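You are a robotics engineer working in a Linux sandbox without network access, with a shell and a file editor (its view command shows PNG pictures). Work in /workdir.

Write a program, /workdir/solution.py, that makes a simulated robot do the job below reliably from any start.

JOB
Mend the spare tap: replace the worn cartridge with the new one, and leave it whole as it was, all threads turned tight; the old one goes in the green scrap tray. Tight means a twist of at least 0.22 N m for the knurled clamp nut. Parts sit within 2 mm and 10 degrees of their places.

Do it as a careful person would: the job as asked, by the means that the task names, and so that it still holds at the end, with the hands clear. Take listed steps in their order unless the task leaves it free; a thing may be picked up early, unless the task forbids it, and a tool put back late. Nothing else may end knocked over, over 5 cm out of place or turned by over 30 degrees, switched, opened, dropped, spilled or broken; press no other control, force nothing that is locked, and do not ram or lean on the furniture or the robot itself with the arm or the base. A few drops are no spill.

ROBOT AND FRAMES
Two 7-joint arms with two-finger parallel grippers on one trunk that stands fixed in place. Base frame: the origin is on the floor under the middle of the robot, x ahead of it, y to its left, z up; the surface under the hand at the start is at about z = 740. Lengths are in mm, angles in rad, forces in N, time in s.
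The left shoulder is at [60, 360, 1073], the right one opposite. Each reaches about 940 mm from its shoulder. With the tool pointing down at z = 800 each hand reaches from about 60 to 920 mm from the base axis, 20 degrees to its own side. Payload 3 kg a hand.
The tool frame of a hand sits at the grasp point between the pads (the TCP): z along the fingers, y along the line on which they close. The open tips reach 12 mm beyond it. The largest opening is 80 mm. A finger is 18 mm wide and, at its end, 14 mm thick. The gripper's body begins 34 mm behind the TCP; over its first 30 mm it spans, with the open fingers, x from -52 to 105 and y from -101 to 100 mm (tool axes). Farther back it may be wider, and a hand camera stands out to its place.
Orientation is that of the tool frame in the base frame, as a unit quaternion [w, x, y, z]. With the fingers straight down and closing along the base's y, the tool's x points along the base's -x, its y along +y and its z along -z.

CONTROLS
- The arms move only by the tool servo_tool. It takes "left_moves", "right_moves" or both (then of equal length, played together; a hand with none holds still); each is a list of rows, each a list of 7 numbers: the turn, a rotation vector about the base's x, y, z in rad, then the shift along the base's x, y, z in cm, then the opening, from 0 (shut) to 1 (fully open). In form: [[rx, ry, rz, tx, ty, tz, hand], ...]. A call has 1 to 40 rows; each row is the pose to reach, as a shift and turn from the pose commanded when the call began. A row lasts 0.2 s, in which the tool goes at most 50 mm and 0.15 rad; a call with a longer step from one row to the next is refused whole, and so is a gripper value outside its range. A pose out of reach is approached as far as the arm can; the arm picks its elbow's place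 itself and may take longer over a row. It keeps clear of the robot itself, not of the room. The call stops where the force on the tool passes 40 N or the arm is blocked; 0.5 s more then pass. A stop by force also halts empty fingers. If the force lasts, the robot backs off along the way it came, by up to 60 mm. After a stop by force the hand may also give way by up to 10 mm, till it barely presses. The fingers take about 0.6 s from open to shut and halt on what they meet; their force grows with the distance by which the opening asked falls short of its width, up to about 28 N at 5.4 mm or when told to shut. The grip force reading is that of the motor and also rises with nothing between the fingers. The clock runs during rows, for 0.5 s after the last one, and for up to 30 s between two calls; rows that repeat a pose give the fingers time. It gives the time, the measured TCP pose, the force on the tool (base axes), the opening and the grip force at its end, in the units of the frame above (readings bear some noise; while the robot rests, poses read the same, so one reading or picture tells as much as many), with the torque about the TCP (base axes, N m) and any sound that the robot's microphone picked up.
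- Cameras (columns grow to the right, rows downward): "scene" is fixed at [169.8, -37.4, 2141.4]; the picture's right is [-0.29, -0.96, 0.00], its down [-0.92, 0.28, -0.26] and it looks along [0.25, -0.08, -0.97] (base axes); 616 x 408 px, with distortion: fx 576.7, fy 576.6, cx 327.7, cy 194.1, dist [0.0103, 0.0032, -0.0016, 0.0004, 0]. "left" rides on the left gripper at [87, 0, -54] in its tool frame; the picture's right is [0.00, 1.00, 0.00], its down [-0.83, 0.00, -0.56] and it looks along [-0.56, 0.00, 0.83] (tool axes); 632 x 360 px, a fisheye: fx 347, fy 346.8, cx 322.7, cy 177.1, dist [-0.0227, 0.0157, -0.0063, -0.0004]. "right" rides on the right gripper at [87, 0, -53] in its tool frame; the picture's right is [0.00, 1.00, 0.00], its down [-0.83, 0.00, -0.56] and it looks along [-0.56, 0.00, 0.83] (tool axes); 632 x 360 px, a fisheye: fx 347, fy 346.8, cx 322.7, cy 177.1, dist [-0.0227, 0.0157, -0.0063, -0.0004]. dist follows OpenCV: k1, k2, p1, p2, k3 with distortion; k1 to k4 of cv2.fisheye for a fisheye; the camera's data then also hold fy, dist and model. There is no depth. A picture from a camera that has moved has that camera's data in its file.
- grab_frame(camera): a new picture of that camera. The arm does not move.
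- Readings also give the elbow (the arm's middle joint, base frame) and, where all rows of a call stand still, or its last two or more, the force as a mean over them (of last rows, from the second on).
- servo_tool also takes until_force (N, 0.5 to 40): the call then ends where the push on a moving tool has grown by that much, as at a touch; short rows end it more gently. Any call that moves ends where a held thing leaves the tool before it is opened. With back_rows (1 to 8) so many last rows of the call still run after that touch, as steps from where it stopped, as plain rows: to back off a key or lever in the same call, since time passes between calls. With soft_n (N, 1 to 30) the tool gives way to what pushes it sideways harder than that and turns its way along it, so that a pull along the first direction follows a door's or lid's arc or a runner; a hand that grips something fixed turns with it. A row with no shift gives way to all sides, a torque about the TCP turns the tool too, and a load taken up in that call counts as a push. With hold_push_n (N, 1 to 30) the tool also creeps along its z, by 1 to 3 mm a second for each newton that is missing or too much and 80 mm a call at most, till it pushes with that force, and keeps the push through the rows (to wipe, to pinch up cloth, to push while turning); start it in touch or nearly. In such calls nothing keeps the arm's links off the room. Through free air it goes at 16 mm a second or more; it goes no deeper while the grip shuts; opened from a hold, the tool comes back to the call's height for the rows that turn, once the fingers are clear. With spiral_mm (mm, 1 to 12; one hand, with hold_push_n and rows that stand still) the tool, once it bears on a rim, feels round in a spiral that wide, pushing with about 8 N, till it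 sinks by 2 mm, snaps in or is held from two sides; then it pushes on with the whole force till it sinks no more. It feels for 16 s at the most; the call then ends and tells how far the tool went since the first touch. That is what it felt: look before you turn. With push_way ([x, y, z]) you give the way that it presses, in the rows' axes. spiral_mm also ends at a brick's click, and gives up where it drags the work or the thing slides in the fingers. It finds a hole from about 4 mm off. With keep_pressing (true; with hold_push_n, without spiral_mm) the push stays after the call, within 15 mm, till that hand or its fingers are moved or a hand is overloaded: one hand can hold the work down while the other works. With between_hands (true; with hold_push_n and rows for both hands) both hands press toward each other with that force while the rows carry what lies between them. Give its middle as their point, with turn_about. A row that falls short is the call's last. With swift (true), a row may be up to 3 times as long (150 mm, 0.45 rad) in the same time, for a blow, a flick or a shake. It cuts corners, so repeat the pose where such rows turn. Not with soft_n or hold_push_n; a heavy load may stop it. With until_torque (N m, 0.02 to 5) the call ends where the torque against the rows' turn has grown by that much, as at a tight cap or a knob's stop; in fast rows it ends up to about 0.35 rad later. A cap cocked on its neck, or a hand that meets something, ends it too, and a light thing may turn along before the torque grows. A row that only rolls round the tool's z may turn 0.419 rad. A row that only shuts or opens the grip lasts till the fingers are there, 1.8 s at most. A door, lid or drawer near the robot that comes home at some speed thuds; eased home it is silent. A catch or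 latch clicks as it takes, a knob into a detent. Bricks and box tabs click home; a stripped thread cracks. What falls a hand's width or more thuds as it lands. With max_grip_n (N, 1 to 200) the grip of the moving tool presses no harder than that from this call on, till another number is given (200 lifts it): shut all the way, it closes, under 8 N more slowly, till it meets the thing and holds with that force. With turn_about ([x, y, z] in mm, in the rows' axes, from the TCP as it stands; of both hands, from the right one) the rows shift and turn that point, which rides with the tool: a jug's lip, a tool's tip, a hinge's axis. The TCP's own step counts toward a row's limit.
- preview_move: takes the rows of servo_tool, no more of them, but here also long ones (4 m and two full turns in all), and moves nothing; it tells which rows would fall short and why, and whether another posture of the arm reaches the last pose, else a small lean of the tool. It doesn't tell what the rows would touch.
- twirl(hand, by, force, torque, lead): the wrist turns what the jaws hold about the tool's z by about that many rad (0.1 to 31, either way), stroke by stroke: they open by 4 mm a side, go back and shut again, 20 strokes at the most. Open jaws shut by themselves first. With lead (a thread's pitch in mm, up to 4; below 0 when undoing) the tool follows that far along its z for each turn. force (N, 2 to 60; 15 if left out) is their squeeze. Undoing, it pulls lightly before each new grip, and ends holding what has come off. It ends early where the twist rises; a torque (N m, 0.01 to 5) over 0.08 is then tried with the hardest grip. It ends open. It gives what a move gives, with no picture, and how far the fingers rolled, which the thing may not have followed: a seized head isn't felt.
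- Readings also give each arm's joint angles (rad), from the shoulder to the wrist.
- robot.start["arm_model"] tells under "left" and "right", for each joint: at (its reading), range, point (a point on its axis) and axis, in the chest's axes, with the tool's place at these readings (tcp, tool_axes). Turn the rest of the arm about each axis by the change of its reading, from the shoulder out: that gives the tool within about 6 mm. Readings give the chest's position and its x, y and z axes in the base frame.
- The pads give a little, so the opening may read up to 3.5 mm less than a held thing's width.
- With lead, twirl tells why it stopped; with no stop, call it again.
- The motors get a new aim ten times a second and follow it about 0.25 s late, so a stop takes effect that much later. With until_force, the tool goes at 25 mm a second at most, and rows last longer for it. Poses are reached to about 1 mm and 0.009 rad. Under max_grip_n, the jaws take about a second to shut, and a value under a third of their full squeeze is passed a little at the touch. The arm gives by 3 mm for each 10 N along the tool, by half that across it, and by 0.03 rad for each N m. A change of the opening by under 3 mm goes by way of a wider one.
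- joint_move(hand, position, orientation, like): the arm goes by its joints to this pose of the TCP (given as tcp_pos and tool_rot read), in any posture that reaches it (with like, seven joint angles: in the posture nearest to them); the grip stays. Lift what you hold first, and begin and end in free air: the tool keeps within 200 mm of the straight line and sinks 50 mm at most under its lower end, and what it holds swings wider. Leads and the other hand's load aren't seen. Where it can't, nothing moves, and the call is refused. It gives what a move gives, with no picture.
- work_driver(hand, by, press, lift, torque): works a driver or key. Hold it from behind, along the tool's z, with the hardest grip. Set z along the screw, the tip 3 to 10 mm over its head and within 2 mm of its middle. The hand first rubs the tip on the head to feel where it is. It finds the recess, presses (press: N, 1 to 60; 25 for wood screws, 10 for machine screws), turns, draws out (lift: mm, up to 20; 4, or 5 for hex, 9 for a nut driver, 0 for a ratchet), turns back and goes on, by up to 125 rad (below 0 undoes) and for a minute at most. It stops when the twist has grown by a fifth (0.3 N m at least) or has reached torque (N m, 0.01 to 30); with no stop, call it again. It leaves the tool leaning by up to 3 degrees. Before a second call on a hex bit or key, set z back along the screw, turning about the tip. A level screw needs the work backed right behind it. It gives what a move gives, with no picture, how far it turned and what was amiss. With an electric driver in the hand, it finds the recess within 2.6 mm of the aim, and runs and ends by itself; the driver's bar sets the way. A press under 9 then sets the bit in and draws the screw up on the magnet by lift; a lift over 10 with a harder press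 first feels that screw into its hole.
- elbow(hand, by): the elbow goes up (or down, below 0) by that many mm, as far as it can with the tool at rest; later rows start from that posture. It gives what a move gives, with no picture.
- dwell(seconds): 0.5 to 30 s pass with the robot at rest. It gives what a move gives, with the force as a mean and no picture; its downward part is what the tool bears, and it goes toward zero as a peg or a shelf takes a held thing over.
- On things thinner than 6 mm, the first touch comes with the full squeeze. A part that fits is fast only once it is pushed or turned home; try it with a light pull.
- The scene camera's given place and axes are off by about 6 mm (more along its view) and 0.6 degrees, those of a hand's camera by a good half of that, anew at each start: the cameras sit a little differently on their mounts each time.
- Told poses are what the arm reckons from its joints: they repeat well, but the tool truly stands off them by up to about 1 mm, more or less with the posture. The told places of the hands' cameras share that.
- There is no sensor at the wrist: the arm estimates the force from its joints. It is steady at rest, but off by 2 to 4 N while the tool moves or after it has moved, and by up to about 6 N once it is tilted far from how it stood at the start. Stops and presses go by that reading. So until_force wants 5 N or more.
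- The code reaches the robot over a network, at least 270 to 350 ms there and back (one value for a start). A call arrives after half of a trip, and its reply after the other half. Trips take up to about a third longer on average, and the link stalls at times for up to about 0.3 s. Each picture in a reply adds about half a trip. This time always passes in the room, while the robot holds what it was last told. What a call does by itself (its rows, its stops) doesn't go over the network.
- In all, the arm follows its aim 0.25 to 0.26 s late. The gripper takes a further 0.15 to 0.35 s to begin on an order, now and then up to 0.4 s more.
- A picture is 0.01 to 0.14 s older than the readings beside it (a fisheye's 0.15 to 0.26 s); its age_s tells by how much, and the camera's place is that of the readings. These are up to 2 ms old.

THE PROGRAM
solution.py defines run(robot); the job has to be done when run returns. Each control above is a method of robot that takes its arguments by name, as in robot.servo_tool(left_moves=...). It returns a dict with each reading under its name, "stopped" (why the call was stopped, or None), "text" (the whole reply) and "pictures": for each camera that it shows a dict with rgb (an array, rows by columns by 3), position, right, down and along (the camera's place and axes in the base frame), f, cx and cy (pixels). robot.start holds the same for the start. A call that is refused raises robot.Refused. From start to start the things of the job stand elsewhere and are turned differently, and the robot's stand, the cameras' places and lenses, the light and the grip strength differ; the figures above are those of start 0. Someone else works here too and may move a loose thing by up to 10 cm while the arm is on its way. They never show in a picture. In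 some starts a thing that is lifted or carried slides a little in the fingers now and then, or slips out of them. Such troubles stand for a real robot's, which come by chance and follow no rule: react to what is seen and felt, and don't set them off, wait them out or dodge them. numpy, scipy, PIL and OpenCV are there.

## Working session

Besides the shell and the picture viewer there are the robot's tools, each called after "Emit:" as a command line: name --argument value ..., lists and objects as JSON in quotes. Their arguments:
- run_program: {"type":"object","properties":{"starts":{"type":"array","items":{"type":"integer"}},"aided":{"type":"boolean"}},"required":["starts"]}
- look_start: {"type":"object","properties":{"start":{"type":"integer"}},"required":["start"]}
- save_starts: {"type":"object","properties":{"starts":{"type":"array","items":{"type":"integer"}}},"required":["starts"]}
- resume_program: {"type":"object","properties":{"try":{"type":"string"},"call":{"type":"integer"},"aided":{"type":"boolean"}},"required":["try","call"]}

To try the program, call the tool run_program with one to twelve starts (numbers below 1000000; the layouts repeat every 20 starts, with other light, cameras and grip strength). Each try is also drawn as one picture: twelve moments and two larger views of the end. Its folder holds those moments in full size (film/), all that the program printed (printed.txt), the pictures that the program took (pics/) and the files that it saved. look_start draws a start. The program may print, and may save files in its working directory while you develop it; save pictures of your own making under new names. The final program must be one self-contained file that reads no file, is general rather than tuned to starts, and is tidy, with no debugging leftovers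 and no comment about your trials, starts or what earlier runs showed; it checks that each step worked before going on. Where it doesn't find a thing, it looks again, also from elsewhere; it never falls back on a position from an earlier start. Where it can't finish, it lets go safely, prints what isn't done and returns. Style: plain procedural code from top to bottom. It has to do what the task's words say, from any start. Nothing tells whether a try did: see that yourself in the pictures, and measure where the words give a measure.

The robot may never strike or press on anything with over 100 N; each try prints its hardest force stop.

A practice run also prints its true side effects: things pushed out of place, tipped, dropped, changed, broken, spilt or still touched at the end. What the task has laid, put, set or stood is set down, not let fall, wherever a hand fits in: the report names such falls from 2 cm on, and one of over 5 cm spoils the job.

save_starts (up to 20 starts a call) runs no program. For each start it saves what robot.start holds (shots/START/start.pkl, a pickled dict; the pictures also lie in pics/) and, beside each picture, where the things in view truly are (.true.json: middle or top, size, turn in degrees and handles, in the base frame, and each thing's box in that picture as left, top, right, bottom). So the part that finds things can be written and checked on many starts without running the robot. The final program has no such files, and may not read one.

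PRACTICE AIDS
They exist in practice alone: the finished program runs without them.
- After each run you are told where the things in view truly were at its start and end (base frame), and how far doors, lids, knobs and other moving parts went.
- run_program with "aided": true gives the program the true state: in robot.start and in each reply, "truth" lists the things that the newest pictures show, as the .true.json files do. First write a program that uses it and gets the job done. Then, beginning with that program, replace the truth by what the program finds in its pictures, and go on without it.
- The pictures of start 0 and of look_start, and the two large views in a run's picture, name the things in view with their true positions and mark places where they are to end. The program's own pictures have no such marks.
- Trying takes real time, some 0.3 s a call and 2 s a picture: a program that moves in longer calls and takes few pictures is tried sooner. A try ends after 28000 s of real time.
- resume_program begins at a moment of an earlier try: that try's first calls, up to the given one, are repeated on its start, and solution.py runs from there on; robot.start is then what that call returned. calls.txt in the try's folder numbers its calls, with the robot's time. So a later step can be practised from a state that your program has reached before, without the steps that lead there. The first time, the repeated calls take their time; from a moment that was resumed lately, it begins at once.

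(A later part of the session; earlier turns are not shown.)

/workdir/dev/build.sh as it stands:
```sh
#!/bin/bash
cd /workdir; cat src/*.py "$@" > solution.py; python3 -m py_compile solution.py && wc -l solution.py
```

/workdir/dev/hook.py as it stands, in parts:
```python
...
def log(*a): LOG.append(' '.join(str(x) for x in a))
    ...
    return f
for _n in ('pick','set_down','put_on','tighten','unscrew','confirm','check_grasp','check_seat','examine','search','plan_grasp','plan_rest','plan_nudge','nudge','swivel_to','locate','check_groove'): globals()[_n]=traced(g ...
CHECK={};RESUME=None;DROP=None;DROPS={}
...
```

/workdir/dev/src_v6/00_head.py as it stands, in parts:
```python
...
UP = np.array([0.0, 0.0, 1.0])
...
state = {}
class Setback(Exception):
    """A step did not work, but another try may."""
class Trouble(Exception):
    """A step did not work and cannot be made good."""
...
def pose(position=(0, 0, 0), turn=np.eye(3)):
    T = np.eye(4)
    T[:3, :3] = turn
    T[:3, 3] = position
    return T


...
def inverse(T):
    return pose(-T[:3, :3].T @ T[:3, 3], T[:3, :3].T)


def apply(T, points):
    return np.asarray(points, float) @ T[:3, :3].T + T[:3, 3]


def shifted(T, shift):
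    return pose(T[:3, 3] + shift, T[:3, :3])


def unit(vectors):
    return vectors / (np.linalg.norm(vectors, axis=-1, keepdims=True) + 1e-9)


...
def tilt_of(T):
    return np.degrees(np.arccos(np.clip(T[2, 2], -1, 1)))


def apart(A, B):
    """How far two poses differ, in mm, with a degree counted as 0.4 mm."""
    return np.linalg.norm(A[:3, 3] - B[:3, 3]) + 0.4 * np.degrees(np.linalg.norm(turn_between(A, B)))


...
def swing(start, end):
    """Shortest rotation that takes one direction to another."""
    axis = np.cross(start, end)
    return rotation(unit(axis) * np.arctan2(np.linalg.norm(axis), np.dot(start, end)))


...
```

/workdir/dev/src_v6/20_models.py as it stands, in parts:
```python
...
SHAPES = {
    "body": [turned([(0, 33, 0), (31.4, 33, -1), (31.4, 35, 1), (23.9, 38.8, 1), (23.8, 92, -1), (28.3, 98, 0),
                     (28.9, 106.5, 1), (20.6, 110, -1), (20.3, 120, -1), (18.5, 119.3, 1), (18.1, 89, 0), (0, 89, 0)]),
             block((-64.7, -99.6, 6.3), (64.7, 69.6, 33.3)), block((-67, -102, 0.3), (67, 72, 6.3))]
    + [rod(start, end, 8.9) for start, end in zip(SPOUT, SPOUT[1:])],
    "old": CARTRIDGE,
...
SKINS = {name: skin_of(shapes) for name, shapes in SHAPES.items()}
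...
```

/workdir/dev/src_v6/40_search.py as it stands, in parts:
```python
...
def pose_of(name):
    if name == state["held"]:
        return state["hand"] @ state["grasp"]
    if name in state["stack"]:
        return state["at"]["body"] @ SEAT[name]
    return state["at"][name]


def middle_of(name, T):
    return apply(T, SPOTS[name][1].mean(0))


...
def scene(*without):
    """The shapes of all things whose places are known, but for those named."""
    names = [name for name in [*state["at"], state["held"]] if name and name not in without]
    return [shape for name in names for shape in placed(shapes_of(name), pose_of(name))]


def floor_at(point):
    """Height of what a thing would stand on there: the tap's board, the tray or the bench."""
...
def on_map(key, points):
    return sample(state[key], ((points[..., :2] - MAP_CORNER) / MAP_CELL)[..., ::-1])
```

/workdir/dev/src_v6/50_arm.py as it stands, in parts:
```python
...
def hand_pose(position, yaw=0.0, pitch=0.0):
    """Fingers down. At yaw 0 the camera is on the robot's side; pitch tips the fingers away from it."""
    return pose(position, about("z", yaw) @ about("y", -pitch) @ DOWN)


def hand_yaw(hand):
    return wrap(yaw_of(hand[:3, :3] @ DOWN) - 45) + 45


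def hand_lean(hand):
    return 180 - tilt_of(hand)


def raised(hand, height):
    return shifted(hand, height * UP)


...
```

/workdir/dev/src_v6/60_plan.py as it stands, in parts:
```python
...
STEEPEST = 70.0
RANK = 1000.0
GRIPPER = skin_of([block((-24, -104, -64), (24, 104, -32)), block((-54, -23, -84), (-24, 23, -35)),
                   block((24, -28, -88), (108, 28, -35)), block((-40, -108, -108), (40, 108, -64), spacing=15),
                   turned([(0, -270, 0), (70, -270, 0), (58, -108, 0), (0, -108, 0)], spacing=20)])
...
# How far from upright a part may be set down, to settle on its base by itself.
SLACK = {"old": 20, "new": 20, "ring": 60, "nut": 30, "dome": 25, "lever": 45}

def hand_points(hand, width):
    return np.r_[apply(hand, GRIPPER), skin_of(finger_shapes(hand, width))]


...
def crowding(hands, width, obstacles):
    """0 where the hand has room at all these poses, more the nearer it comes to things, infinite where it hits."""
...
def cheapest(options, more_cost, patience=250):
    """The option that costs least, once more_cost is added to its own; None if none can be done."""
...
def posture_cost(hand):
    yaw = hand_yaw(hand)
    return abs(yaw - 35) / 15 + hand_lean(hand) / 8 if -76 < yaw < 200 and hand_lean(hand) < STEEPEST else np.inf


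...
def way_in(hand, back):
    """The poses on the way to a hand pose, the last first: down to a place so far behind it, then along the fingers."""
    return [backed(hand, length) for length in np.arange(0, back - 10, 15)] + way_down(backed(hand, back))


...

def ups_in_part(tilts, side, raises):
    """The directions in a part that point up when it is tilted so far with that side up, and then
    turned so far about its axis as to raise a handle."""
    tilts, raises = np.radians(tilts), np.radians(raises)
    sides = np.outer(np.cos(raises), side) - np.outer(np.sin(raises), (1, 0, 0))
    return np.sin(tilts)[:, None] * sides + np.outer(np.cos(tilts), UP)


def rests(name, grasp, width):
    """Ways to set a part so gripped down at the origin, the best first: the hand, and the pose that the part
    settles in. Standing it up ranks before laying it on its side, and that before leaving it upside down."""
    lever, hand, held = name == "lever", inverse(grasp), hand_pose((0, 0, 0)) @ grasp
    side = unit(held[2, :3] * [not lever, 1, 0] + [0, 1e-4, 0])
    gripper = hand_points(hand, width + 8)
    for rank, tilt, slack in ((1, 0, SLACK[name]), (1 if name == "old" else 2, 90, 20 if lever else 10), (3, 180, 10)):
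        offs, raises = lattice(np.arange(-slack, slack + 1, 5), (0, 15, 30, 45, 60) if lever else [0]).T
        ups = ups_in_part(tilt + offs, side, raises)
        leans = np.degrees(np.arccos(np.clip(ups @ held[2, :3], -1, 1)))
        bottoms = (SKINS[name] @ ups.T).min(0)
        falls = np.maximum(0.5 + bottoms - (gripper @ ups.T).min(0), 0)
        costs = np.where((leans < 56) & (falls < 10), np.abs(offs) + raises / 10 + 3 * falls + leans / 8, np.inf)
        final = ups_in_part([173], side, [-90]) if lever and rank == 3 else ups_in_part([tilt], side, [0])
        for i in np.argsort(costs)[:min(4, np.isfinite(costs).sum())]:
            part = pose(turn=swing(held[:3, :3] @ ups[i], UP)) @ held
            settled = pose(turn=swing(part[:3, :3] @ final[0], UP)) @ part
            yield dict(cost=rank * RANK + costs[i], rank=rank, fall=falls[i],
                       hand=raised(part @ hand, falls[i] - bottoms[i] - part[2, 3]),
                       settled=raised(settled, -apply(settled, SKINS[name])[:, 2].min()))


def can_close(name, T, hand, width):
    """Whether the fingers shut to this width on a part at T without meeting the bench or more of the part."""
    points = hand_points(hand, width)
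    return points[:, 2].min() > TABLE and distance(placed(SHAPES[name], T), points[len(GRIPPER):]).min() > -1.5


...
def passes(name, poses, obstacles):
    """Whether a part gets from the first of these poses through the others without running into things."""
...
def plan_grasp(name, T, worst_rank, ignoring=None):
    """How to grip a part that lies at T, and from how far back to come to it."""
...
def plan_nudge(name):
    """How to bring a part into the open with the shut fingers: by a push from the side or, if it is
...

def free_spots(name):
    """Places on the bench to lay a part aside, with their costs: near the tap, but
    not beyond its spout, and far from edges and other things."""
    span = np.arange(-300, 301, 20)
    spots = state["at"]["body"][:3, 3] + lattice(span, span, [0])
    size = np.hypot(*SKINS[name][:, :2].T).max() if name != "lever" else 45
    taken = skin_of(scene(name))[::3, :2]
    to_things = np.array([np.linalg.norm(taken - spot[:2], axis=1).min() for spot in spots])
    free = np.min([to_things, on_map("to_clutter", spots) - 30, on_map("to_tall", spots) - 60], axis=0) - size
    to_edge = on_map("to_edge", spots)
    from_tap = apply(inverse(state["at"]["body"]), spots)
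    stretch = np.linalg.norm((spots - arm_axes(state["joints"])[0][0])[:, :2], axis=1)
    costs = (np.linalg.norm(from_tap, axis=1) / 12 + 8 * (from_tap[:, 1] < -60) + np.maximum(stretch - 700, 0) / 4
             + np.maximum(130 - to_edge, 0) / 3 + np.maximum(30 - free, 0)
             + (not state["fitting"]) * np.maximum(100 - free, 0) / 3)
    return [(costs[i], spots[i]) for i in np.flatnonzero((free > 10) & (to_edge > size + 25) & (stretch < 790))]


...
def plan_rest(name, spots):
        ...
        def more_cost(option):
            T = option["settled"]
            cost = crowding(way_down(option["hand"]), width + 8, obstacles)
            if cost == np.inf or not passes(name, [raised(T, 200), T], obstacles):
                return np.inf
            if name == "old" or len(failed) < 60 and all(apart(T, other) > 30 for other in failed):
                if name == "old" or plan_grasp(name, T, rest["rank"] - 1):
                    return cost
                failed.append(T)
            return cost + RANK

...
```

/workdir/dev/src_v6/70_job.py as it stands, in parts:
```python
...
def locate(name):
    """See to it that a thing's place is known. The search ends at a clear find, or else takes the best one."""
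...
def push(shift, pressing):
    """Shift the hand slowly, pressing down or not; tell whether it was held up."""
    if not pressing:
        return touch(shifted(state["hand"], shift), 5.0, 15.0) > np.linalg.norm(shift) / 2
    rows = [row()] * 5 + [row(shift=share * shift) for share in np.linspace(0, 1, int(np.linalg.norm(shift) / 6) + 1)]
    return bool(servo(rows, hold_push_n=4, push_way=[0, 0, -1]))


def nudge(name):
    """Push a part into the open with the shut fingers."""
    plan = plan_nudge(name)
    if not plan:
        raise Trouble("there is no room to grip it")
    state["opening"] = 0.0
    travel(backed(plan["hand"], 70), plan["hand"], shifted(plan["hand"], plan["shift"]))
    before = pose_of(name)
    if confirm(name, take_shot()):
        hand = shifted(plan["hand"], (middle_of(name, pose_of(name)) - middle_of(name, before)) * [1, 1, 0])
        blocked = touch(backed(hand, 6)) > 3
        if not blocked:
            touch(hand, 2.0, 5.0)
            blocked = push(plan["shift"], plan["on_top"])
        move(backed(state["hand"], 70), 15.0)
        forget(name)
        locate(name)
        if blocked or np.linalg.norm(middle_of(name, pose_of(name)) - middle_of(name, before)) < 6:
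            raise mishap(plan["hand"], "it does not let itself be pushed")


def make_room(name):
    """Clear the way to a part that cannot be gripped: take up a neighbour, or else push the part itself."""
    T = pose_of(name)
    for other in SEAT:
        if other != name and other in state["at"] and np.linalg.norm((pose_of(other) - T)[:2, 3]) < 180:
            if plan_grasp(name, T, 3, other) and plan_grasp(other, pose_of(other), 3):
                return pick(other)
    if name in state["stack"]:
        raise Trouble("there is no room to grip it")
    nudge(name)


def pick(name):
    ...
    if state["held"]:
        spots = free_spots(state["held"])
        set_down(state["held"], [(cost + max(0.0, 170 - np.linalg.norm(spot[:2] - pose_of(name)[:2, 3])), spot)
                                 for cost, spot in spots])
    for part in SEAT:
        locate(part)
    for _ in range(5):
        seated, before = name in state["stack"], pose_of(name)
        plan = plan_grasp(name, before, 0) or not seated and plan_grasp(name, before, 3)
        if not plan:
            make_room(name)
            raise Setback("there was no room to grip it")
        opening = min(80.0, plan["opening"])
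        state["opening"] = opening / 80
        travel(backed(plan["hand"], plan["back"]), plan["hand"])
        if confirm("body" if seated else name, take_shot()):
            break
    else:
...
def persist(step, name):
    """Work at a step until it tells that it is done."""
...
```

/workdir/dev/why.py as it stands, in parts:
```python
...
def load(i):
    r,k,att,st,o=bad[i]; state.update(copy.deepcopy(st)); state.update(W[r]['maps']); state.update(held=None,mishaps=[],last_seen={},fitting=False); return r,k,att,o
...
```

View /workdir/runs/039_start216/film.png

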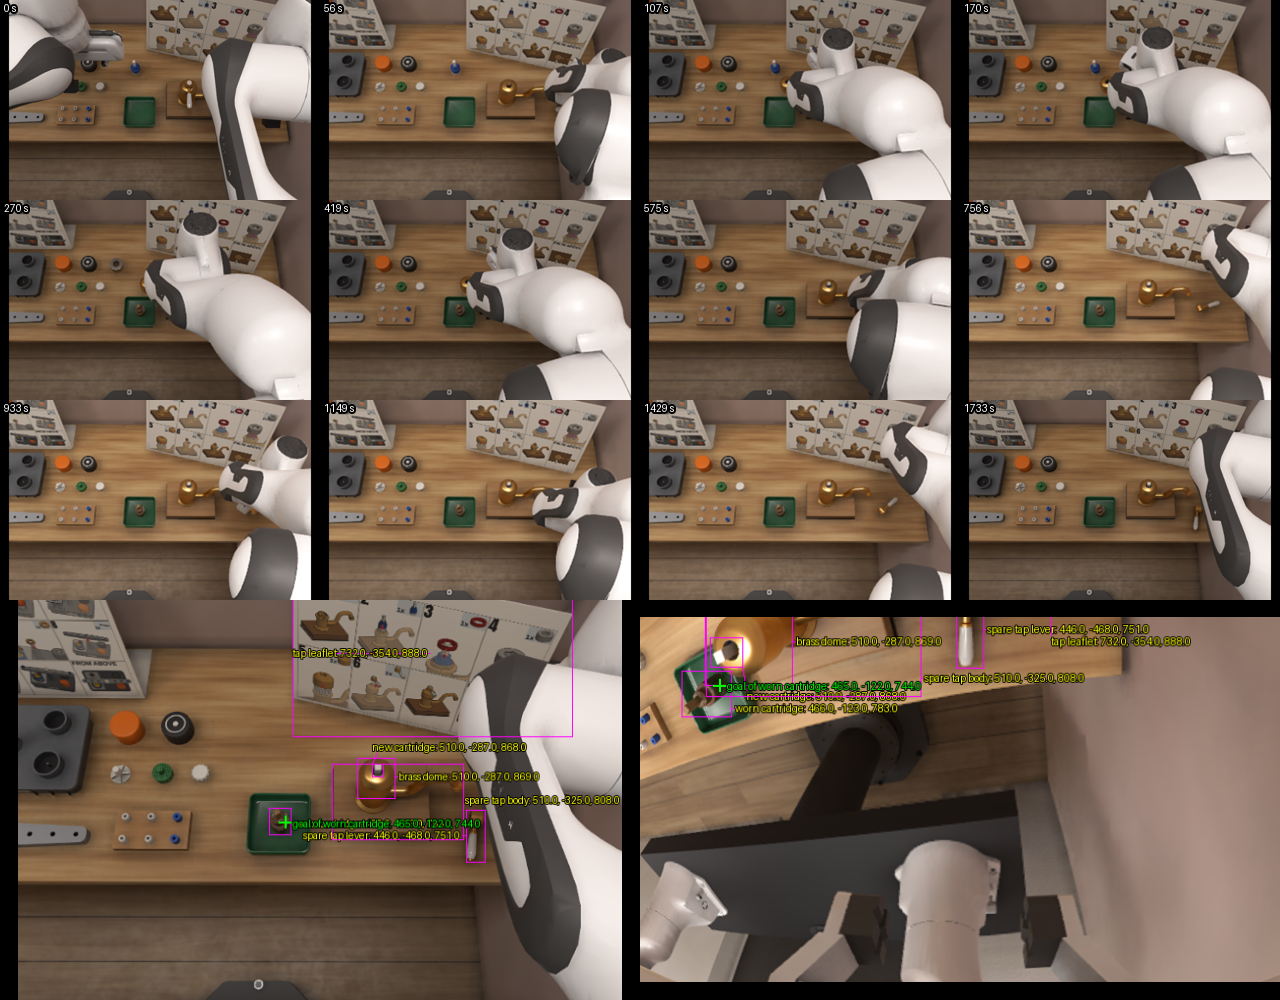

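```bash
cd /workdir; python3 - <<'E'
import cv2,numpy as np,glob
fs=[f for f in sorted(glob.glob('runs/039_start216/pics/*_right.png')) if int(f.split('/')[-1][:3])>=335][:30]
ims=[]
for f in fs:
    im=cv2.imread(f)[60:360,140:500]; im=cv2.resize(im,(240,200),interpolation=cv2.INTER_AREA); cv2.putText(im,f.split('/')[-1][:3],(3,15),0,0.55,(0,255,255),2); ims.append(im)
cv2.imwrite('dev/a.png',np.vstack([np.hstack(ims[i:i+6]) for i in range(0,30,6)]))
E
cat dev/t.py | head -40; cat dev/e20.py
```

```text
import pickle,glob,time,sys,json
import numpy as np
np.set_printoptions(precision=2,suppress=True,linewidth=180)
for f in sorted(glob.glob('/workdir/src/*.py')): exec(compile(open(f).read(),f,'exec'))
state['mount']=np.eye(4)
def q2R(q): return Rotation.from_quat([q[1],q[2],q[3],q[0]]).as_matrix()
def loadN(run):
    N=pickle.load(open(glob.glob('/workdir/runs/'+run+'/data.pkl')[0],'rb'))
    for n in N:
        n['shot']=make_shot(n['pic'],pose(n['tcp'],q2R(n['rot'])),n['width']); n['shot']['rgb']=n['pic']['rgb']
    return N
def draw(shot,shapes,others=[],z=3,size=(210,240),centre=None,sp=4):
    P,px,nn=seen_lines(shapes,shot,others,sp)
    rgb=shot['rgb']
    im=cv2.resize(rgb[:,:,::-1],None,fx=z,fy=z,interpolation=cv2.INTER_CUBIC)
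    for p in px: cv2.circle(im,tuple(np.round(((p+.5)*z-.5)*8).astype(int)),8,(255,255,0),-1,cv2.LINE_AA,3)
    c=(project(shot,np.array(centre,float)) if centre is not None else (px.min(0)+px.max(0))/2 if len(px) else np.array([316,180]))
    x0=int(np.clip(c[0]-size[0]/2,0,632-size[0])); y0=int(np.clip(c[1]-size[1]/2,0,360-size[1]))
    return im[int(y0*z):int(y0*z)+int(size[1]*z),int(x0*z):int(x0*z)+int(size[0]*z)][::-1,::-1].copy()
def sheet(ims,cols,out='/workdir/dev/a.png'):
    ims=list(ims)
    while len(ims)%cols: ims.append(ims[0]*0)
    cv2.imwrite(out,np.vstack([np.hstack(ims[i:i+cols]) for i in range(0,len(ims),cols)]))
def stack(names): 
    out=list(SHAPES['body'])
    for k in names: out+=placed(SHAPES[k],SEAT[k])
    return out
def desc(T): return '%s yaw %.1f tilt %.1f'%(T[:3,3],yaw_of(T),tilt_of(T))
def mdesc(): M=state['mount']; return 'mount %s %s'%(M[:3,3],np.degrees(Rotation.from_matrix(M[:3,:3]).as_rotvec()))
HALF=dict(old=39,new=39,ring=4.5,nut=13,dome=21.5,lever=12,tray=14,leaflet=0)
def true_pose(k,t):
    c=np.array(t['centre'],float)
    if k=='body':
        R=about('z',t['yaw']+90); return pose([*(c-R@[0,-38,0])[:2],740],R)
    if k=='lever':
        R=about('z',t['yaw']+90)@about('y',-t['tilt']); return pose(c-R@[-33.5,0,12],R)
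    R=about('z',t['yaw'])@about('y',t['tilt']); return pose(c-R@[0,0,HALF[k]],R)
def world(n): return {k:true_pose(k,t) for k,t in n['truth'].items() if k!='leaflet'}
def restore(run,i,N=None):
    N=N or loadN(run); state.update(pickle.load(open('/workdir/runs/'+run+'/maps.pkl','rb'))); state.update(pickle.loads(pickle.dumps(N[i]['state']))); resign(); return N
exec(open('/workdir/dev/t.py').read())
state.update(at={'body':pose((500,-200,740))},stack=[],held=None,mishaps=[])
for name,R in [('lever',about('x',0)),('lever',about('x',90)),('lever',about('x',-90)),('lever',about('x',131)),('lever',about('x',180)@about('y',7)),('new',about('x',90)),('old',about('x',90)),('nut',about('x',180)),('nut',about('x',90)),('dome',about('x',180)),('dome',about('x',90)),('ring',about('x',90))]:
    T=pose((500,-300,0),R); T[2,3]=TABLE-apply(T,SKINS[name])[:,2].min()
    t=time.time(); G=sorted(grasps(name,T,3),key=lambda g:g['cost']); print(name,round(tilt_of(T)),len(G),'%.2fs'%(time.time()-t))
    for g in [g for g in G if g['rank']][:6]:
        gr=inverse(g['hand'])@T; r=next(rests(name,gr,g['width'])); P=r['hand']@gr
        print('    cost %.0f grip at %s lean %.0f roll %.0f -> lean %.0f fall %.0f part tilt %.0f slope %.0f low %.1f settled tilt %.0f'%(g['cost'],apply(inverse(T),g['hand'][:3,3]).round(0),hand_lean(g['hand']),np.degrees(np.arcsin(g['hand'][2,1])),hand_lean(r['hand']),r['fall'],tilt_of(P),np.degrees(np.arcsin(-P[2,0])),apply(P,SKINS[name])[:,2].min(),tilt_of(r['settled'])))
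```

View /workdir/dev/a.png

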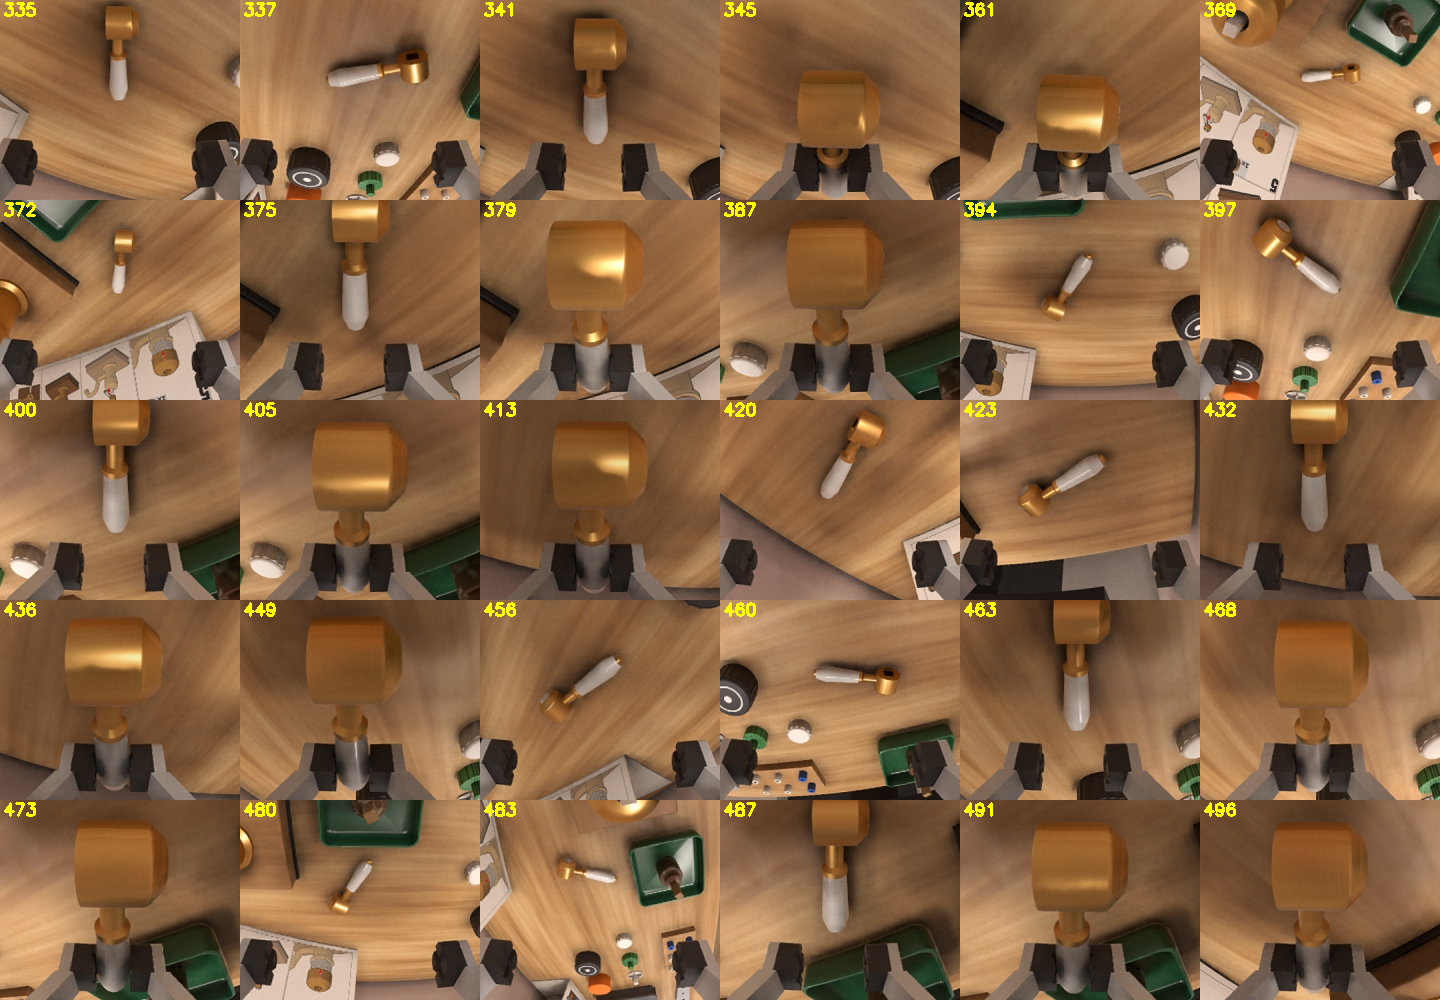

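```bash
cd /workdir; python3 - <<'E'
exec(open('dev/t.py').read())
for k in (341,345,361,375,387,400,413,432,449,463,473,487,496):
    j=json.load(open('runs/039_start216/pics/%03d_right.json'%k)); C=np.array([j['right'],j['down'],j['along']]).T
    M=np.array([[0,1,0],[-.83,0,-.56],[-.56,0,.83]]).T; R=C@M.T; H=pose(np.array(j['position'])-R@[87,0,-53],R)
    print(k,H[:3,3].round(0),'yaw %.0f lean %.0f roll %.0f pitch %.0f'%(hand_yaw(H),hand_lean(H),np.degrees(np.arcsin(R[2,1])),np.degrees(np.arcsin(R[2,0]))))
E
sed -i "s/^state.update(at={'body'.*/state.update(at={'body':pose((500,-200,740))},stack=[],held=None,mishaps=[])/" dev/e20.py; python3 dev/e20.py | head -36
```

```text
341 [621. -82. 802.] yaw 30 lean 0 roll 0 pitch -0
345 [622. -82. 802.] yaw 30 lean 0 roll 0 pitch -0
361 [ 596. -154.  794.] yaw -50 lean 7 roll -0 pitch -8
375 [ 608. -169.  800.] yaw -50 lean 0 roll -0 pitch -0
387 [590. -73. 794.] yaw 150 lean 3 roll -0 pitch -4
400 [590. -74. 800.] yaw 151 lean 0 roll -0 pitch 0
413 [ 498. -531.  794.] yaw -70 lean 4 roll 1 pitch -5
432 [ 500. -532.  800.] yaw -70 lean 0 roll 0 pitch -0
449 [640. -43. 795.] yaw 70 lean 3 roll -1 pitch -4
463 [641. -45. 800.] yaw 70 lean 0 roll -0 pitch -0
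473 [ 570. -133.  795.] yaw 150 lean 3 roll -1 pitch -4
487 [ 571. -133.  799.] yaw 150 lean 0 roll 0 pitch 0
496 [ 508. -488.  795.] yaw 50 lean 5 roll 4 pitch -4
lever 0 92 0.18s
    cost 1000 grip at [ 0.  0. 13.] lean 0 roll 0 -> lean 0 fall 0 part tilt 0 slope -0 low 0.0 settled tilt 0
    cost 1000 grip at [ 0.  0. 18.] lean 0 roll 0 -> lean 0 fall 0 part tilt 0 slope -0 low 0.0 settled tilt 0
    cost 1000 grip at [ 0.  0. 13.] lean 0 roll 0 -> lean 0 fall 0 part tilt 0 slope -0 low 0.0 settled tilt 0
    cost 1000 grip at [ 0.  0. 18.] lean 0 roll 0 -> lean 0 fall 0 part tilt 0 slope -0 low 0.0 settled tilt 0
    cost 1001 grip at [ 0.  0. 18.] lean 0 roll 0 -> lean 0 fall 0 part tilt 0 slope -0 low 0.0 settled tilt 0
    cost 1001 grip at [ 0.  0. 18.] lean 0 roll 0 -> lean 0 fall 0 part tilt 0 slope -0 low 0.0 settled tilt 0
lever 90 46 0.12s
    cost 1055 grip at [-54.   7.  10.] lean 15 roll 15 -> lean 33 fall 0 part tilt 45 slope 11 low 0.0 settled tilt 0
    cost 1056 grip at [-41.   7.  10.] lean 25 roll 15 -> lean 31 fall 0 part tilt 45 slope 11 low 0.0 settled tilt 0
    cost 1061 grip at [-38.   8.  10.] lean 15 roll 15 -> lean 33 fall 2 part tilt 45 slope 11 low 2.0 settled tilt 0
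    cost 1062 grip at [-54.   7.  10.] lean 15 roll -15 -> lean 33 fall 0 part tilt 45 slope 11 low 0.0 settled tilt 0
    cost 1063 grip at [-41.   7.  10.] lean 25 roll -15 -> lean 31 fall 0 part tilt 45 slope 11 low 0.0 settled tilt 0
    cost 1068 grip at [-38.   8.  10.] lean 15 roll -15 -> lean 33 fall 2 part tilt 45 slope 11 low 2.0 settled tilt 0
lever 90 46 0.12s
    cost 1055 grip at [-54.  -7.  10.] lean 15 roll -15 -> lean 33 fall 0 part tilt 45 slope 11 low 0.0 settled tilt 0
    cost 1056 grip at [-41.  -7.  10.] lean 25 roll -15 -> lean 31 fall 0 part tilt 45 slope 11 low 0.0 settled tilt 0
    cost 1061 grip at [-38.  -8.  10.] lean 15 roll -15 -> lean 33 fall 2 part tilt 45 slope 11 low 2.0 settled tilt 0
    cost 1062 grip at [-54.  -7.  10.] lean 15 roll 15 -> lean 33 fall 0 part tilt 45 slope 11 low 0.0 settled tilt 0
    cost 1063 grip at [-41.  -7.  10.] lean 25 roll 15 -> lean 31 fall 0 part tilt 45 slope 11 low 0.0 settled tilt 0
    cost 1068 grip at [-38.  -8.  10.] lean 15 roll 15 -> lean 33 fall 2 part tilt 45 slope 11 low 2.0 settled tilt 0
lever 131 77 0.18s
    cost 2009 grip at [-38.   4.   7.] lean 15 roll 15 -> lean 30 fall 0 part tilt 90 slope 15 low 0.0 settled tilt 90
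    cost 2009 grip at [-38.   7.   5.] lean 15 roll 15 -> lean 30 fall 0 part tilt 90 slope 15 low 0.0 settled tilt 90
    cost 2009 grip at [-54.   6.   5.] lean 15 roll 15 -> lean 30 fall 0 part tilt 90 slope 15 low 0.0 settled tilt 90
    cost 2010 grip at [-39.   3.   7.] lean 25 roll 15 -> lean 25 fall 0 part tilt 90 slope 15 low 0.0 settled tilt 90
    cost 2010 grip at [-41.   7.   5.] lean 25 roll 15 -> lean 25 fall 0 part tilt 90 slope 15 low 0.0 settled tilt 90
    cost 2010 grip at [-56.   6.   6.] lean 25 roll 15 -> lean 25 fall 0 part tilt 90 slope 15 low 0.0 settled tilt 90
lever 173 130 0.26s
    cost 2033 grip at [-58.   0.   3.] lean 44 roll -0 -> lean 54 fall 0 part tilt 95 slope 60 low -0.0 settled tilt 90
    cost 2041 grip at [-57.   0.   2.] lean 32 roll -0 -> lean 54 fall 0 part tilt 105 slope 57 low -0.0 settled tilt 90
    cost 2042 grip at [-43.   0.   2.] lean 44 roll -0 -> lean 45 fall 0 part tilt 105 slope 57 low -0.0 settled tilt 90
    cost 2055 grip at [-41.   0.   1.] lean 32 roll -0 -> lean 49 fall 3 part tilt 110 slope 54 low 3.0 settled tilt 90
    cost 2059 grip at [-5. -3.  2.] lean 44 roll -3 -> lean 32 fall 5 part tilt 110 slope 54 low 5.3 settled tilt 90
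    cost 2063 grip at [-40.   0.   5.] lean 32 roll -0 -> lean 49 fall 6 part tilt 110 slope 54 low 5.7 settled tilt 90
new 90 33 0.06sException ignored on flushing sys.stdout:
BrokenPipeError: [Errno 32] Broken pipe
```

```bash
cd /workdir; python3 - <<'E'
p='src/60_plan.py'; s=open(p).read()
def rep(old,new):
    global s
    assert old in s, old
    s=s.replace(old,new)
rep('"dome": 25, "lever": 45}','"dome": 25, "lever": 25}')
old=s[s.index('def ups_in_part('):s.index('def can_close')]
rep(old,'''def rests(name, grasp, width):
    """Ways to set a part so gripped down at the origin, the best first: the hand, and the pose that the part
    settles in. Standing it up ranks before laying it on its side, and that before leaving it upside down."""
    hand, held = inverse(grasp), hand_pose((0, 0, 0)) @ grasp
    side = unit(held[2, :3] * [name != "lever", 1, 0] + [0, 1e-4, 0])
    gripper = hand_points(hand, width + 8)
    lying = 45 if name == "lever" else 10
    for rank, tilt, slack in ((1, 0, SLACK[name]), (1 if name == "old" else 2, 90, lying), (3, 180, lying)):
        offs = np.arange(-slack, slack + 1, 5)
        ups = np.outer(np.sin(np.radians(tilt + offs)), side) + np.outer(np.cos(np.radians(tilt + offs)), UP)
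        leans = np.degrees(np.arccos(np.clip(ups @ held[2, :3], -1, 1)))
        bottoms = (SKINS[name] @ ups.T).min(0)
        falls = np.maximum(0.5 + bottoms - (gripper @ ups.T).min(0), 0)
        costs = np.where((leans < 56) & (falls < 10), np.abs(offs) + 3 * falls + leans / 8, np.inf)
        for i in np.argsort(costs)[:min(4, np.isfinite(costs).sum())]:
            part = pose(turn=swing(held[:3, :3] @ ups[i], UP)) @ held
            settled = pose(turn=swing(part[:3, :3] @ ups[len(ups) // 2], UP)) @ part
            yield dict(cost=rank * RANK + costs[i], rank=rank, fall=falls[i],
                       hand=raised(part @ hand, falls[i] - bottoms[i] - part[2, 3]),
                       settled=raised(settled, -apply(settled, SKINS[name])[:, 2].min()))


''')
rep('''def free_spots(name):''','''def plan_roll(T):
    """How to roll the lever, fallen at T, a quarter turn towards upright, with the shut fingers on its handle."""
    others, across = scene("lever"), unit(np.cross(T[:3, 0], UP))
    top = apply(SHAPES["lever"][1]["at"], (0, 0, 63))
    top = apply(T, top) + 8.5 * UP
    options = []
    for way in (across, -across) if tilt_of(T) > 40 and abs(T[2, 0]) < 0.25 else ():
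        ends = [shifted(T, length * way) for length in (0, 12, 24, 36)]
        stays = all(floor_at(point) == floor_at(top) and on_map("to_edge", point) > 20
                    for end in ends for point in (end[:3, 3], middle_of("lever", end)))
        if way @ T[:3, 2] < 0.3 and stays and passes("lever", ends, others):
            heading = np.degrees(np.arctan2(way[1], way[0]))
            options += [dict(cost=posture_cost(hand) + 15 * (turn % 180 == 0), hand=hand, shift=ROLL * way, on_top=True)
                        for turn in (0, 90, 180, 270) for hand in [hand_pose(top - 6 * way + 12 * UP, heading + turn)]]

    def more_cost(option):
        return crowding(way_in(option["hand"], 70) + way_in(shifted(option["hand"], option["shift"]), 70), 0, others)

    return cheapest(options, more_cost)


def free_spots(name):''')
rep('''            if name == "old" or len(failed) < 60 and all(apart(T, other) > 30 for other in failed):
                if name == "old" or plan_grasp(name, T, rest["rank"] - 1):
                    return cost
''','''            if name == "old":
                return cost
            if len(failed) < 60 and all(apart(T, other) > 30 for other in failed):
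                if plan_roll(T) if name == "lever" and rest["rank"] > 1 else plan_grasp(name, T, rest["rank"] - 1):
                    return cost
''')
rep('RANK = 1000.0\n','RANK = 1000.0\nROLL = 28.0  # how far the fingertips go to roll the lever\'s handle by a quarter turn\n')
rep('''    top = apply(SHAPES["lever"][1]["at"], (0, 0, 63))
    top = apply(T, top) + 8.5 * UP
''','''    top = apply(T @ SHAPES["lever"][1]["at"], (0, 0, 63)) + 8.5 * UP
''')
open(p,'w').write(s)
p='src/70_job.py'; s=open(p).read()
rep('''def nudge(name):
    """Push a part into the open with the shut fingers."""
    plan = plan_nudge(name)
    if not plan:
        raise Trouble("there is no room to grip it")
''','''def nudge(name, plan):
    """Push or roll a part with the shut fingers."""
''')
rep('''    if name in state["stack"]:
        raise Trouble("there is no room to grip it")
    nudge(name)
''','''    plan = name not in state["stack"] and plan_nudge(name)
    if not plan:
        raise Trouble("there is no room to grip it")
    return nudge(name, plan)
''')
rep('''        plan = plan_grasp(name, before, 0) or not seated and plan_grasp(name, before, 3)
''','''        plan = name == "lever" and plan_roll(before)
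        if plan:
            nudge(name, plan)
            raise Setback("it had fallen over")
        plan = plan_grasp(name, before, 0) or not seated and plan_grasp(name, before, 3)
''')
open(p,'w').write(s)
E
cat > dev/c9.py <<'E'
RESUME=('038_start48',28,2)
def knock(way_sign,length):
    T=pose_of('lever'); way=way_sign*unit(np.cross(T[:3,0],UP)); top=apply(T@SHAPES['lever'][1]['at'],(0,0,63))+8.5*UP
    heading=np.degrees(np.arctan2(way[1],way[0]))
    hand=min([hand_pose(top-6*way+12*UP,heading+t) for t in (90,270)],key=posture_cost)
    log('## knock',way_sign,length)
    try: nudge('lever',dict(hand=hand,shift=length*way,on_top=True))
    except Setback as e: log('## knock failed',e); locate('lever')
def withdraw():
    for i,(sign,n) in enumerate([(1,1),(-1,1),(1,2),(-1,2)]):
        for _ in range(n): knock(sign,28)
        log('## right it'); persist(take_off,'lever')
E
dev/build.sh dev/hook.py dev/c9.py; grep -n "^@" runs/038_start48/log.txt | head -4; grep "confirm lever" runs/038_start48/log.txt | head -1
```

```text
1907 solution.py
3:@ 1 survey_bench body
20:@ 13 take_off lever
44:@ 28 take_off lever
45:@ 28 take_off dome
   confirm lever True q=0.61 c=[ 475.6 -406.5  752. ] yaw -10.0 tilt 0.0  TRUE lever(c=[477.0, -406.0, 752.0] yaw -100 tilt 0) 
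```

```bash
cd /workdir; sed -i "s/038_start48/034_start43/" dev/c9.py; dev/build.sh dev/hook.py dev/c9.py
```

```text
1907 solution.py
```

Emit:
resume_program --try "034_start43" --call 28 --aided true

```text
start 43: the program ran to its end; ended at 418 s after 152 calls; force stops 1, the hardest at 40 N; side effects: none; picture: runs/040_start43/film.png
truly, at the start (base frame, mm): new cartridge middle [763.0, -110.0, 779.0], turned 158.0 degrees; spare tap lever middle [576.0, -187.0, 902.0], turned -90.0 degrees; brass dome middle [610.0, -187.0, 869.0], turned -90.0 degrees; green scrap tray top [697.0, 42.0, 744.0], turned -179.0 degrees; spare tap body middle [610.0, -225.0, 808.0], turned -90.0 degrees; blue jet middle [535.0, 158.0, 757.0], turned -90.0 degrees; white jet middle [535.0, 203.0, 757.0], turned -90.0 degrees; blue jet middle [575.0, 158.0, 757.0], turned -90.0 degrees; white jet middle [575.0, 203.0, 757.0], turned -90.0 degrees; white jet middle [535.0, 248.0, 757.0], turned -90.0 degrees; jet holder middle [555.0, 203.0, 747.0], turned -90.0 degrees; white jet middle [575.0, 248.0, 757.0], turned -90.0 degrees; knurled hub nut middle [665.0, 128.0, 749.0], turned -90.0 degrees
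truly, at the end (base frame, mm): new cartridge middle [763.0, -110.0, 779.0], turned 158.0 degrees; spare tap lever middle [584.0, -18.0, 752.0], turned -58.0 degrees; brass dome middle [611.0, -188.0, 869.0], turned -90.0 degrees; worn cartridge middle [611.0, -188.0, 868.0], turned -90.0 degrees; green scrap tray top [697.0, 42.0, 744.0], turned -179.0 degrees; blue jet middle [535.0, 158.0, 757.0], turned -90.0 degrees; spare tap body middle [611.0, -226.0, 808.0], turned -90.0 degrees; blue jet middle [575.0, 158.0, 757.0], turned -90.0 degrees; green scrap tray middle [697.0, 42.0, 754.0], turned -179.0 degrees; white jet middle [535.0, 203.0, 757.0], turned -90.0 degrees; knurled hub nut middle [665.0, 128.0, 749.0], turned -90.0 degrees; white jet middle [575.0, 203.0, 757.0], turned -90.0 degrees; jet holder middle [555.0, 203.0, 747.0], turned -90.0 degrees; white jet middle [535.0, 248.0, 757.0], turned -90.0 degrees; white jet middle [575.0, 248.0, 757.0], turned -90.0 degrees; salt strainer middle [665.0, 198.0, 756.0], turned -90.0 degrees
done
lever: it had fallen over
lever: it had fallen over
lever: it had fallen over
lever: it had fallen over
lever: it had fallen over
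```

```bash
cd /workdir; dev/build.sh; r=$(ls runs | tail -1); grep "^##\|examine\|!!" runs/$r/log.txt | sed 's/  */ /g; s/\.0//g' | cut -c1-150; awk '/^## knock/{n++} n==1' runs/$r/log.txt | grep " t=" | sed 's/q\[.*el=-[0-9]*//' | head -9
```

```text
1780 solution.py
## knock 1 28
 examine lever 0.62 q=0.62 c=[577.5 -45.7 749.7] yaw 27.9 tilt 89.6 TRUE lever(c=[579, -47, 751] yaw 13 tilt 89) 4.7s
## right it
 examine lever 0.65 q=0.65 c=[569.8 -25.7 751.2] yaw 30.6 tilt 0.6 TRUE lever(c=[571, -28, 752] yaw -60 tilt 0) 3.3s
 !! pick lever it had fallen over
## knock -1 28
 examine lever 0.64 q=0.64 c=[573.7 -25.1 750.8] yaw 32.6 tilt 0.3 TRUE lever(c=[575, -27, 752] yaw -58 tilt 0) 4.1s
 !! nudge lever it does not let itself be pushed
## knock failed it does not let itself be pushed
## right it
## knock 1 28
 examine lever 0.63 q=0.63 c=[585.8 -43.1 749.3] yaw 30.3 tilt 89.4 TRUE lever(c=[587, -45, 751] yaw 15 tilt 89) 4s
## knock 1 28
 examine lever 0.56 q=0.56 c=[591.6 -54.8 749.9] yaw 47.1 tilt 139.1 TRUE lever(c=[593, -56, 750] yaw 105 tilt 152) 4.9s
## right it
 examine lever 0.56 q=0.56 c=[587.7 -42.2 750. ] yaw 30.9 tilt 88.9 TRUE lever(c=[589, -44, 751] yaw 16 tilt 89) 4.4s
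 !! pick lever it had fallen over
 examine lever 0.64 q=0.64 c=[578.7 -23. 750.6] yaw 33.7 tilt 0.2 TRUE lever(c=[580, -25, 752] yaw -56 tilt 0) 5.9s
 !! pick lever it had fallen over
## knock -1 28
 examine lever 0.58 q=0.58 c=[566. -4.3 749.3] yaw 35.7 tilt 91.6 TRUE lever(c=[567, -6, 751] yaw -129 tilt 89) 19.2s
## knock -1 28
 examine lever 0.65 q=0.65 c=[556.7 9.4 747.3] yaw 175.9 tilt 172.4 TRUE lever(c=[558, 8, 749] yaw 139 tilt 173) 2.7s
## right it
 examine lever 0.59 q=0.59 c=[568.9 -0.5 748.9] yaw 35 tilt 91.7 TRUE lever(c=[570, -2, 751] yaw -130 tilt 89) 2s
 !! pick lever it had fallen over
 examine lever 0.63 q=0.63 c=[583.1 -17. 750.3] yaw 32.6 tilt 0.4 TRUE lever(c=[584, -18, 752] yaw -58 tilt 0) 2.6s
 !! pick lever it had fallen over
     t=62 [593.5 -10.1 842. ] y30 t0 F[1.6, -0.3, 0.9] Tz-0.06 w0.0 g17   
     t=63 [536.3 -36.3 841.9] y30 t0 F[1.6, 1.7, -0.2] Tz0.09 w0.0 g18   
     t=64 [536.7 -36.6 839.3] y31 t0 F[2.0, 0.9, -1.8] Tz-0.07 w0.0 g18   
     t=69 [536.6 -36.5 774.7] y30 t0 F[0.0, 0.8, 0.6] Tz0.12 w0.0 g18   
     t=71 [536.9 -36.2 768.8] y31 t0 F[1.4, -0.3, 1.8] Tz0.12 w0.0 g17  STOP stopped in row 4: TOUCH 
     t=74 [551.1 -60.4 768.6] y31 t0 F[0.0, -0.4, 2.9] Tz-0.22 w0.0 g17   
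     t=76 [550.7 -60.2 837.4] y31 t0 F[-0.2, -0.6, 0.8] Tz-0.04 w0.0 g17   
     t=78 [549.9 -60.  975.4] y31 t0 F[-0.4, 0.0, -0.8] Tz0.10 w80.0 g0   
     t=81 [528.7 -23.3 974.8] y-30 t0 F[1.3, -0.9, -0.7] Tz-0.05 w80.0 g0   
```

```bash
cd /workdir; r=040_start43; grep -n -B7 -A3 "STOP.*\(40\|passed\|force on\)" runs/$r/log.txt | grep -v "shot\|search" | sed 's/q\[.*el=-[0-9]*//; s/  */ /g' | cut -c1-190 | head -30; echo; awk '/^## knock/{n++} n==2' runs/$r/log.txt | grep " t=" | sed 's/q\[.*el=-[0-9]*//' | sed -n 3,8p
```

```text
88- t=187 [554.6 -47.1 980.3] y26 t0 F[1.8, -0.8, 1.0] Tz0.05 w0.0 g19 
89- t=189 [555.5 -46.7 836.7] y26 t0 F[0.3, 0.4, 1.3] Tz0.02 w0.0 g18 
91- confirm lever True q=0.60 c=[585.7 -43. 749.3] yaw 30.0 tilt 89.4 TRUE lever(c=[587.0, -45.0, 751.0] yaw 15 tilt 89) 
92- t=194 [554.5 -47.7 774.2] y26 t0 F[1.6, -0.5, 0.1] Tz0.13 w0.0 g18 
93- t=195 [555.5 -47.1 768.5] y26 t0 F[0.1, -0.3, 2.2] Tz0.10 w0.0 g19 STOP stopped in row 5: TOUCH 
94- t=198 [564.7 -66.1 769.2] y26 t0 F[-6.9, 10.9, 5.3] Tz0.05 w0.0 g19 
95: t=200 [562.5 -67.9 776. ] y26 t0 F[0.5, -0.4, 0.5] Tz0.05 w0.0 g0 STOP stopped in row 3: the force on the tool passed its limit at 40 N (the readings are from after the stop) 
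96- t=202 [562.7 -67.5 990.4] y26 t0 F[0.0, 0.2, -0.6] Tz-0.11 w80.0 g0 
97- t=204 [ 491. -125.4 989.3] y45 t0 F[2.1, -0.1, 0.1] Tz0.01 w80.0 g0 

     t=130 [547.6 -46.4 774. ] y31 t0 F[1.2, 0.1, 0.2] Tz-0.05 w0.0 g16   
     t=132 [547.5 -46.4 768.7] y31 t0 F[1.1, -1.0, 2.6] Tz0.01 w0.0 g16  STOP stopped in row 5: TOUCH 
     t=135 [532.8 -22.2 768.5] y31 t0 F[0.0, -1.7, 1.3] Tz0.13 w0.0 g16   
     t=137 [533.  -22.1 837.4] y31 t0 F[1.7, -0.1, 0.1] Tz-0.09 w0.0 g17   
     t=140 [532.8 -22.3 910.6] y31 t0 F[2.4, 1.2, 0.9] Tz-0.01 w80.0 g0   
     t=142 [533.2 -22.8 909.4] y-30 t0 F[1.9, 0.6, 1.1] Tz-0.04 w80.0 g0   
```

```bash
cd /workdir; sed -i 's/hold_push_n=4, push_way/hold_push_n=6, push_way/' src/70_job.py; sed -i "s/'plan_nudge','nudge'/'plan_nudge','nudge'/" dev/hook.py; dev/build.sh dev/hook.py; cat dev/c5.py
```

```text
1895 solution.py
DROP=['lever','dome','nut','ring','old','new']
```

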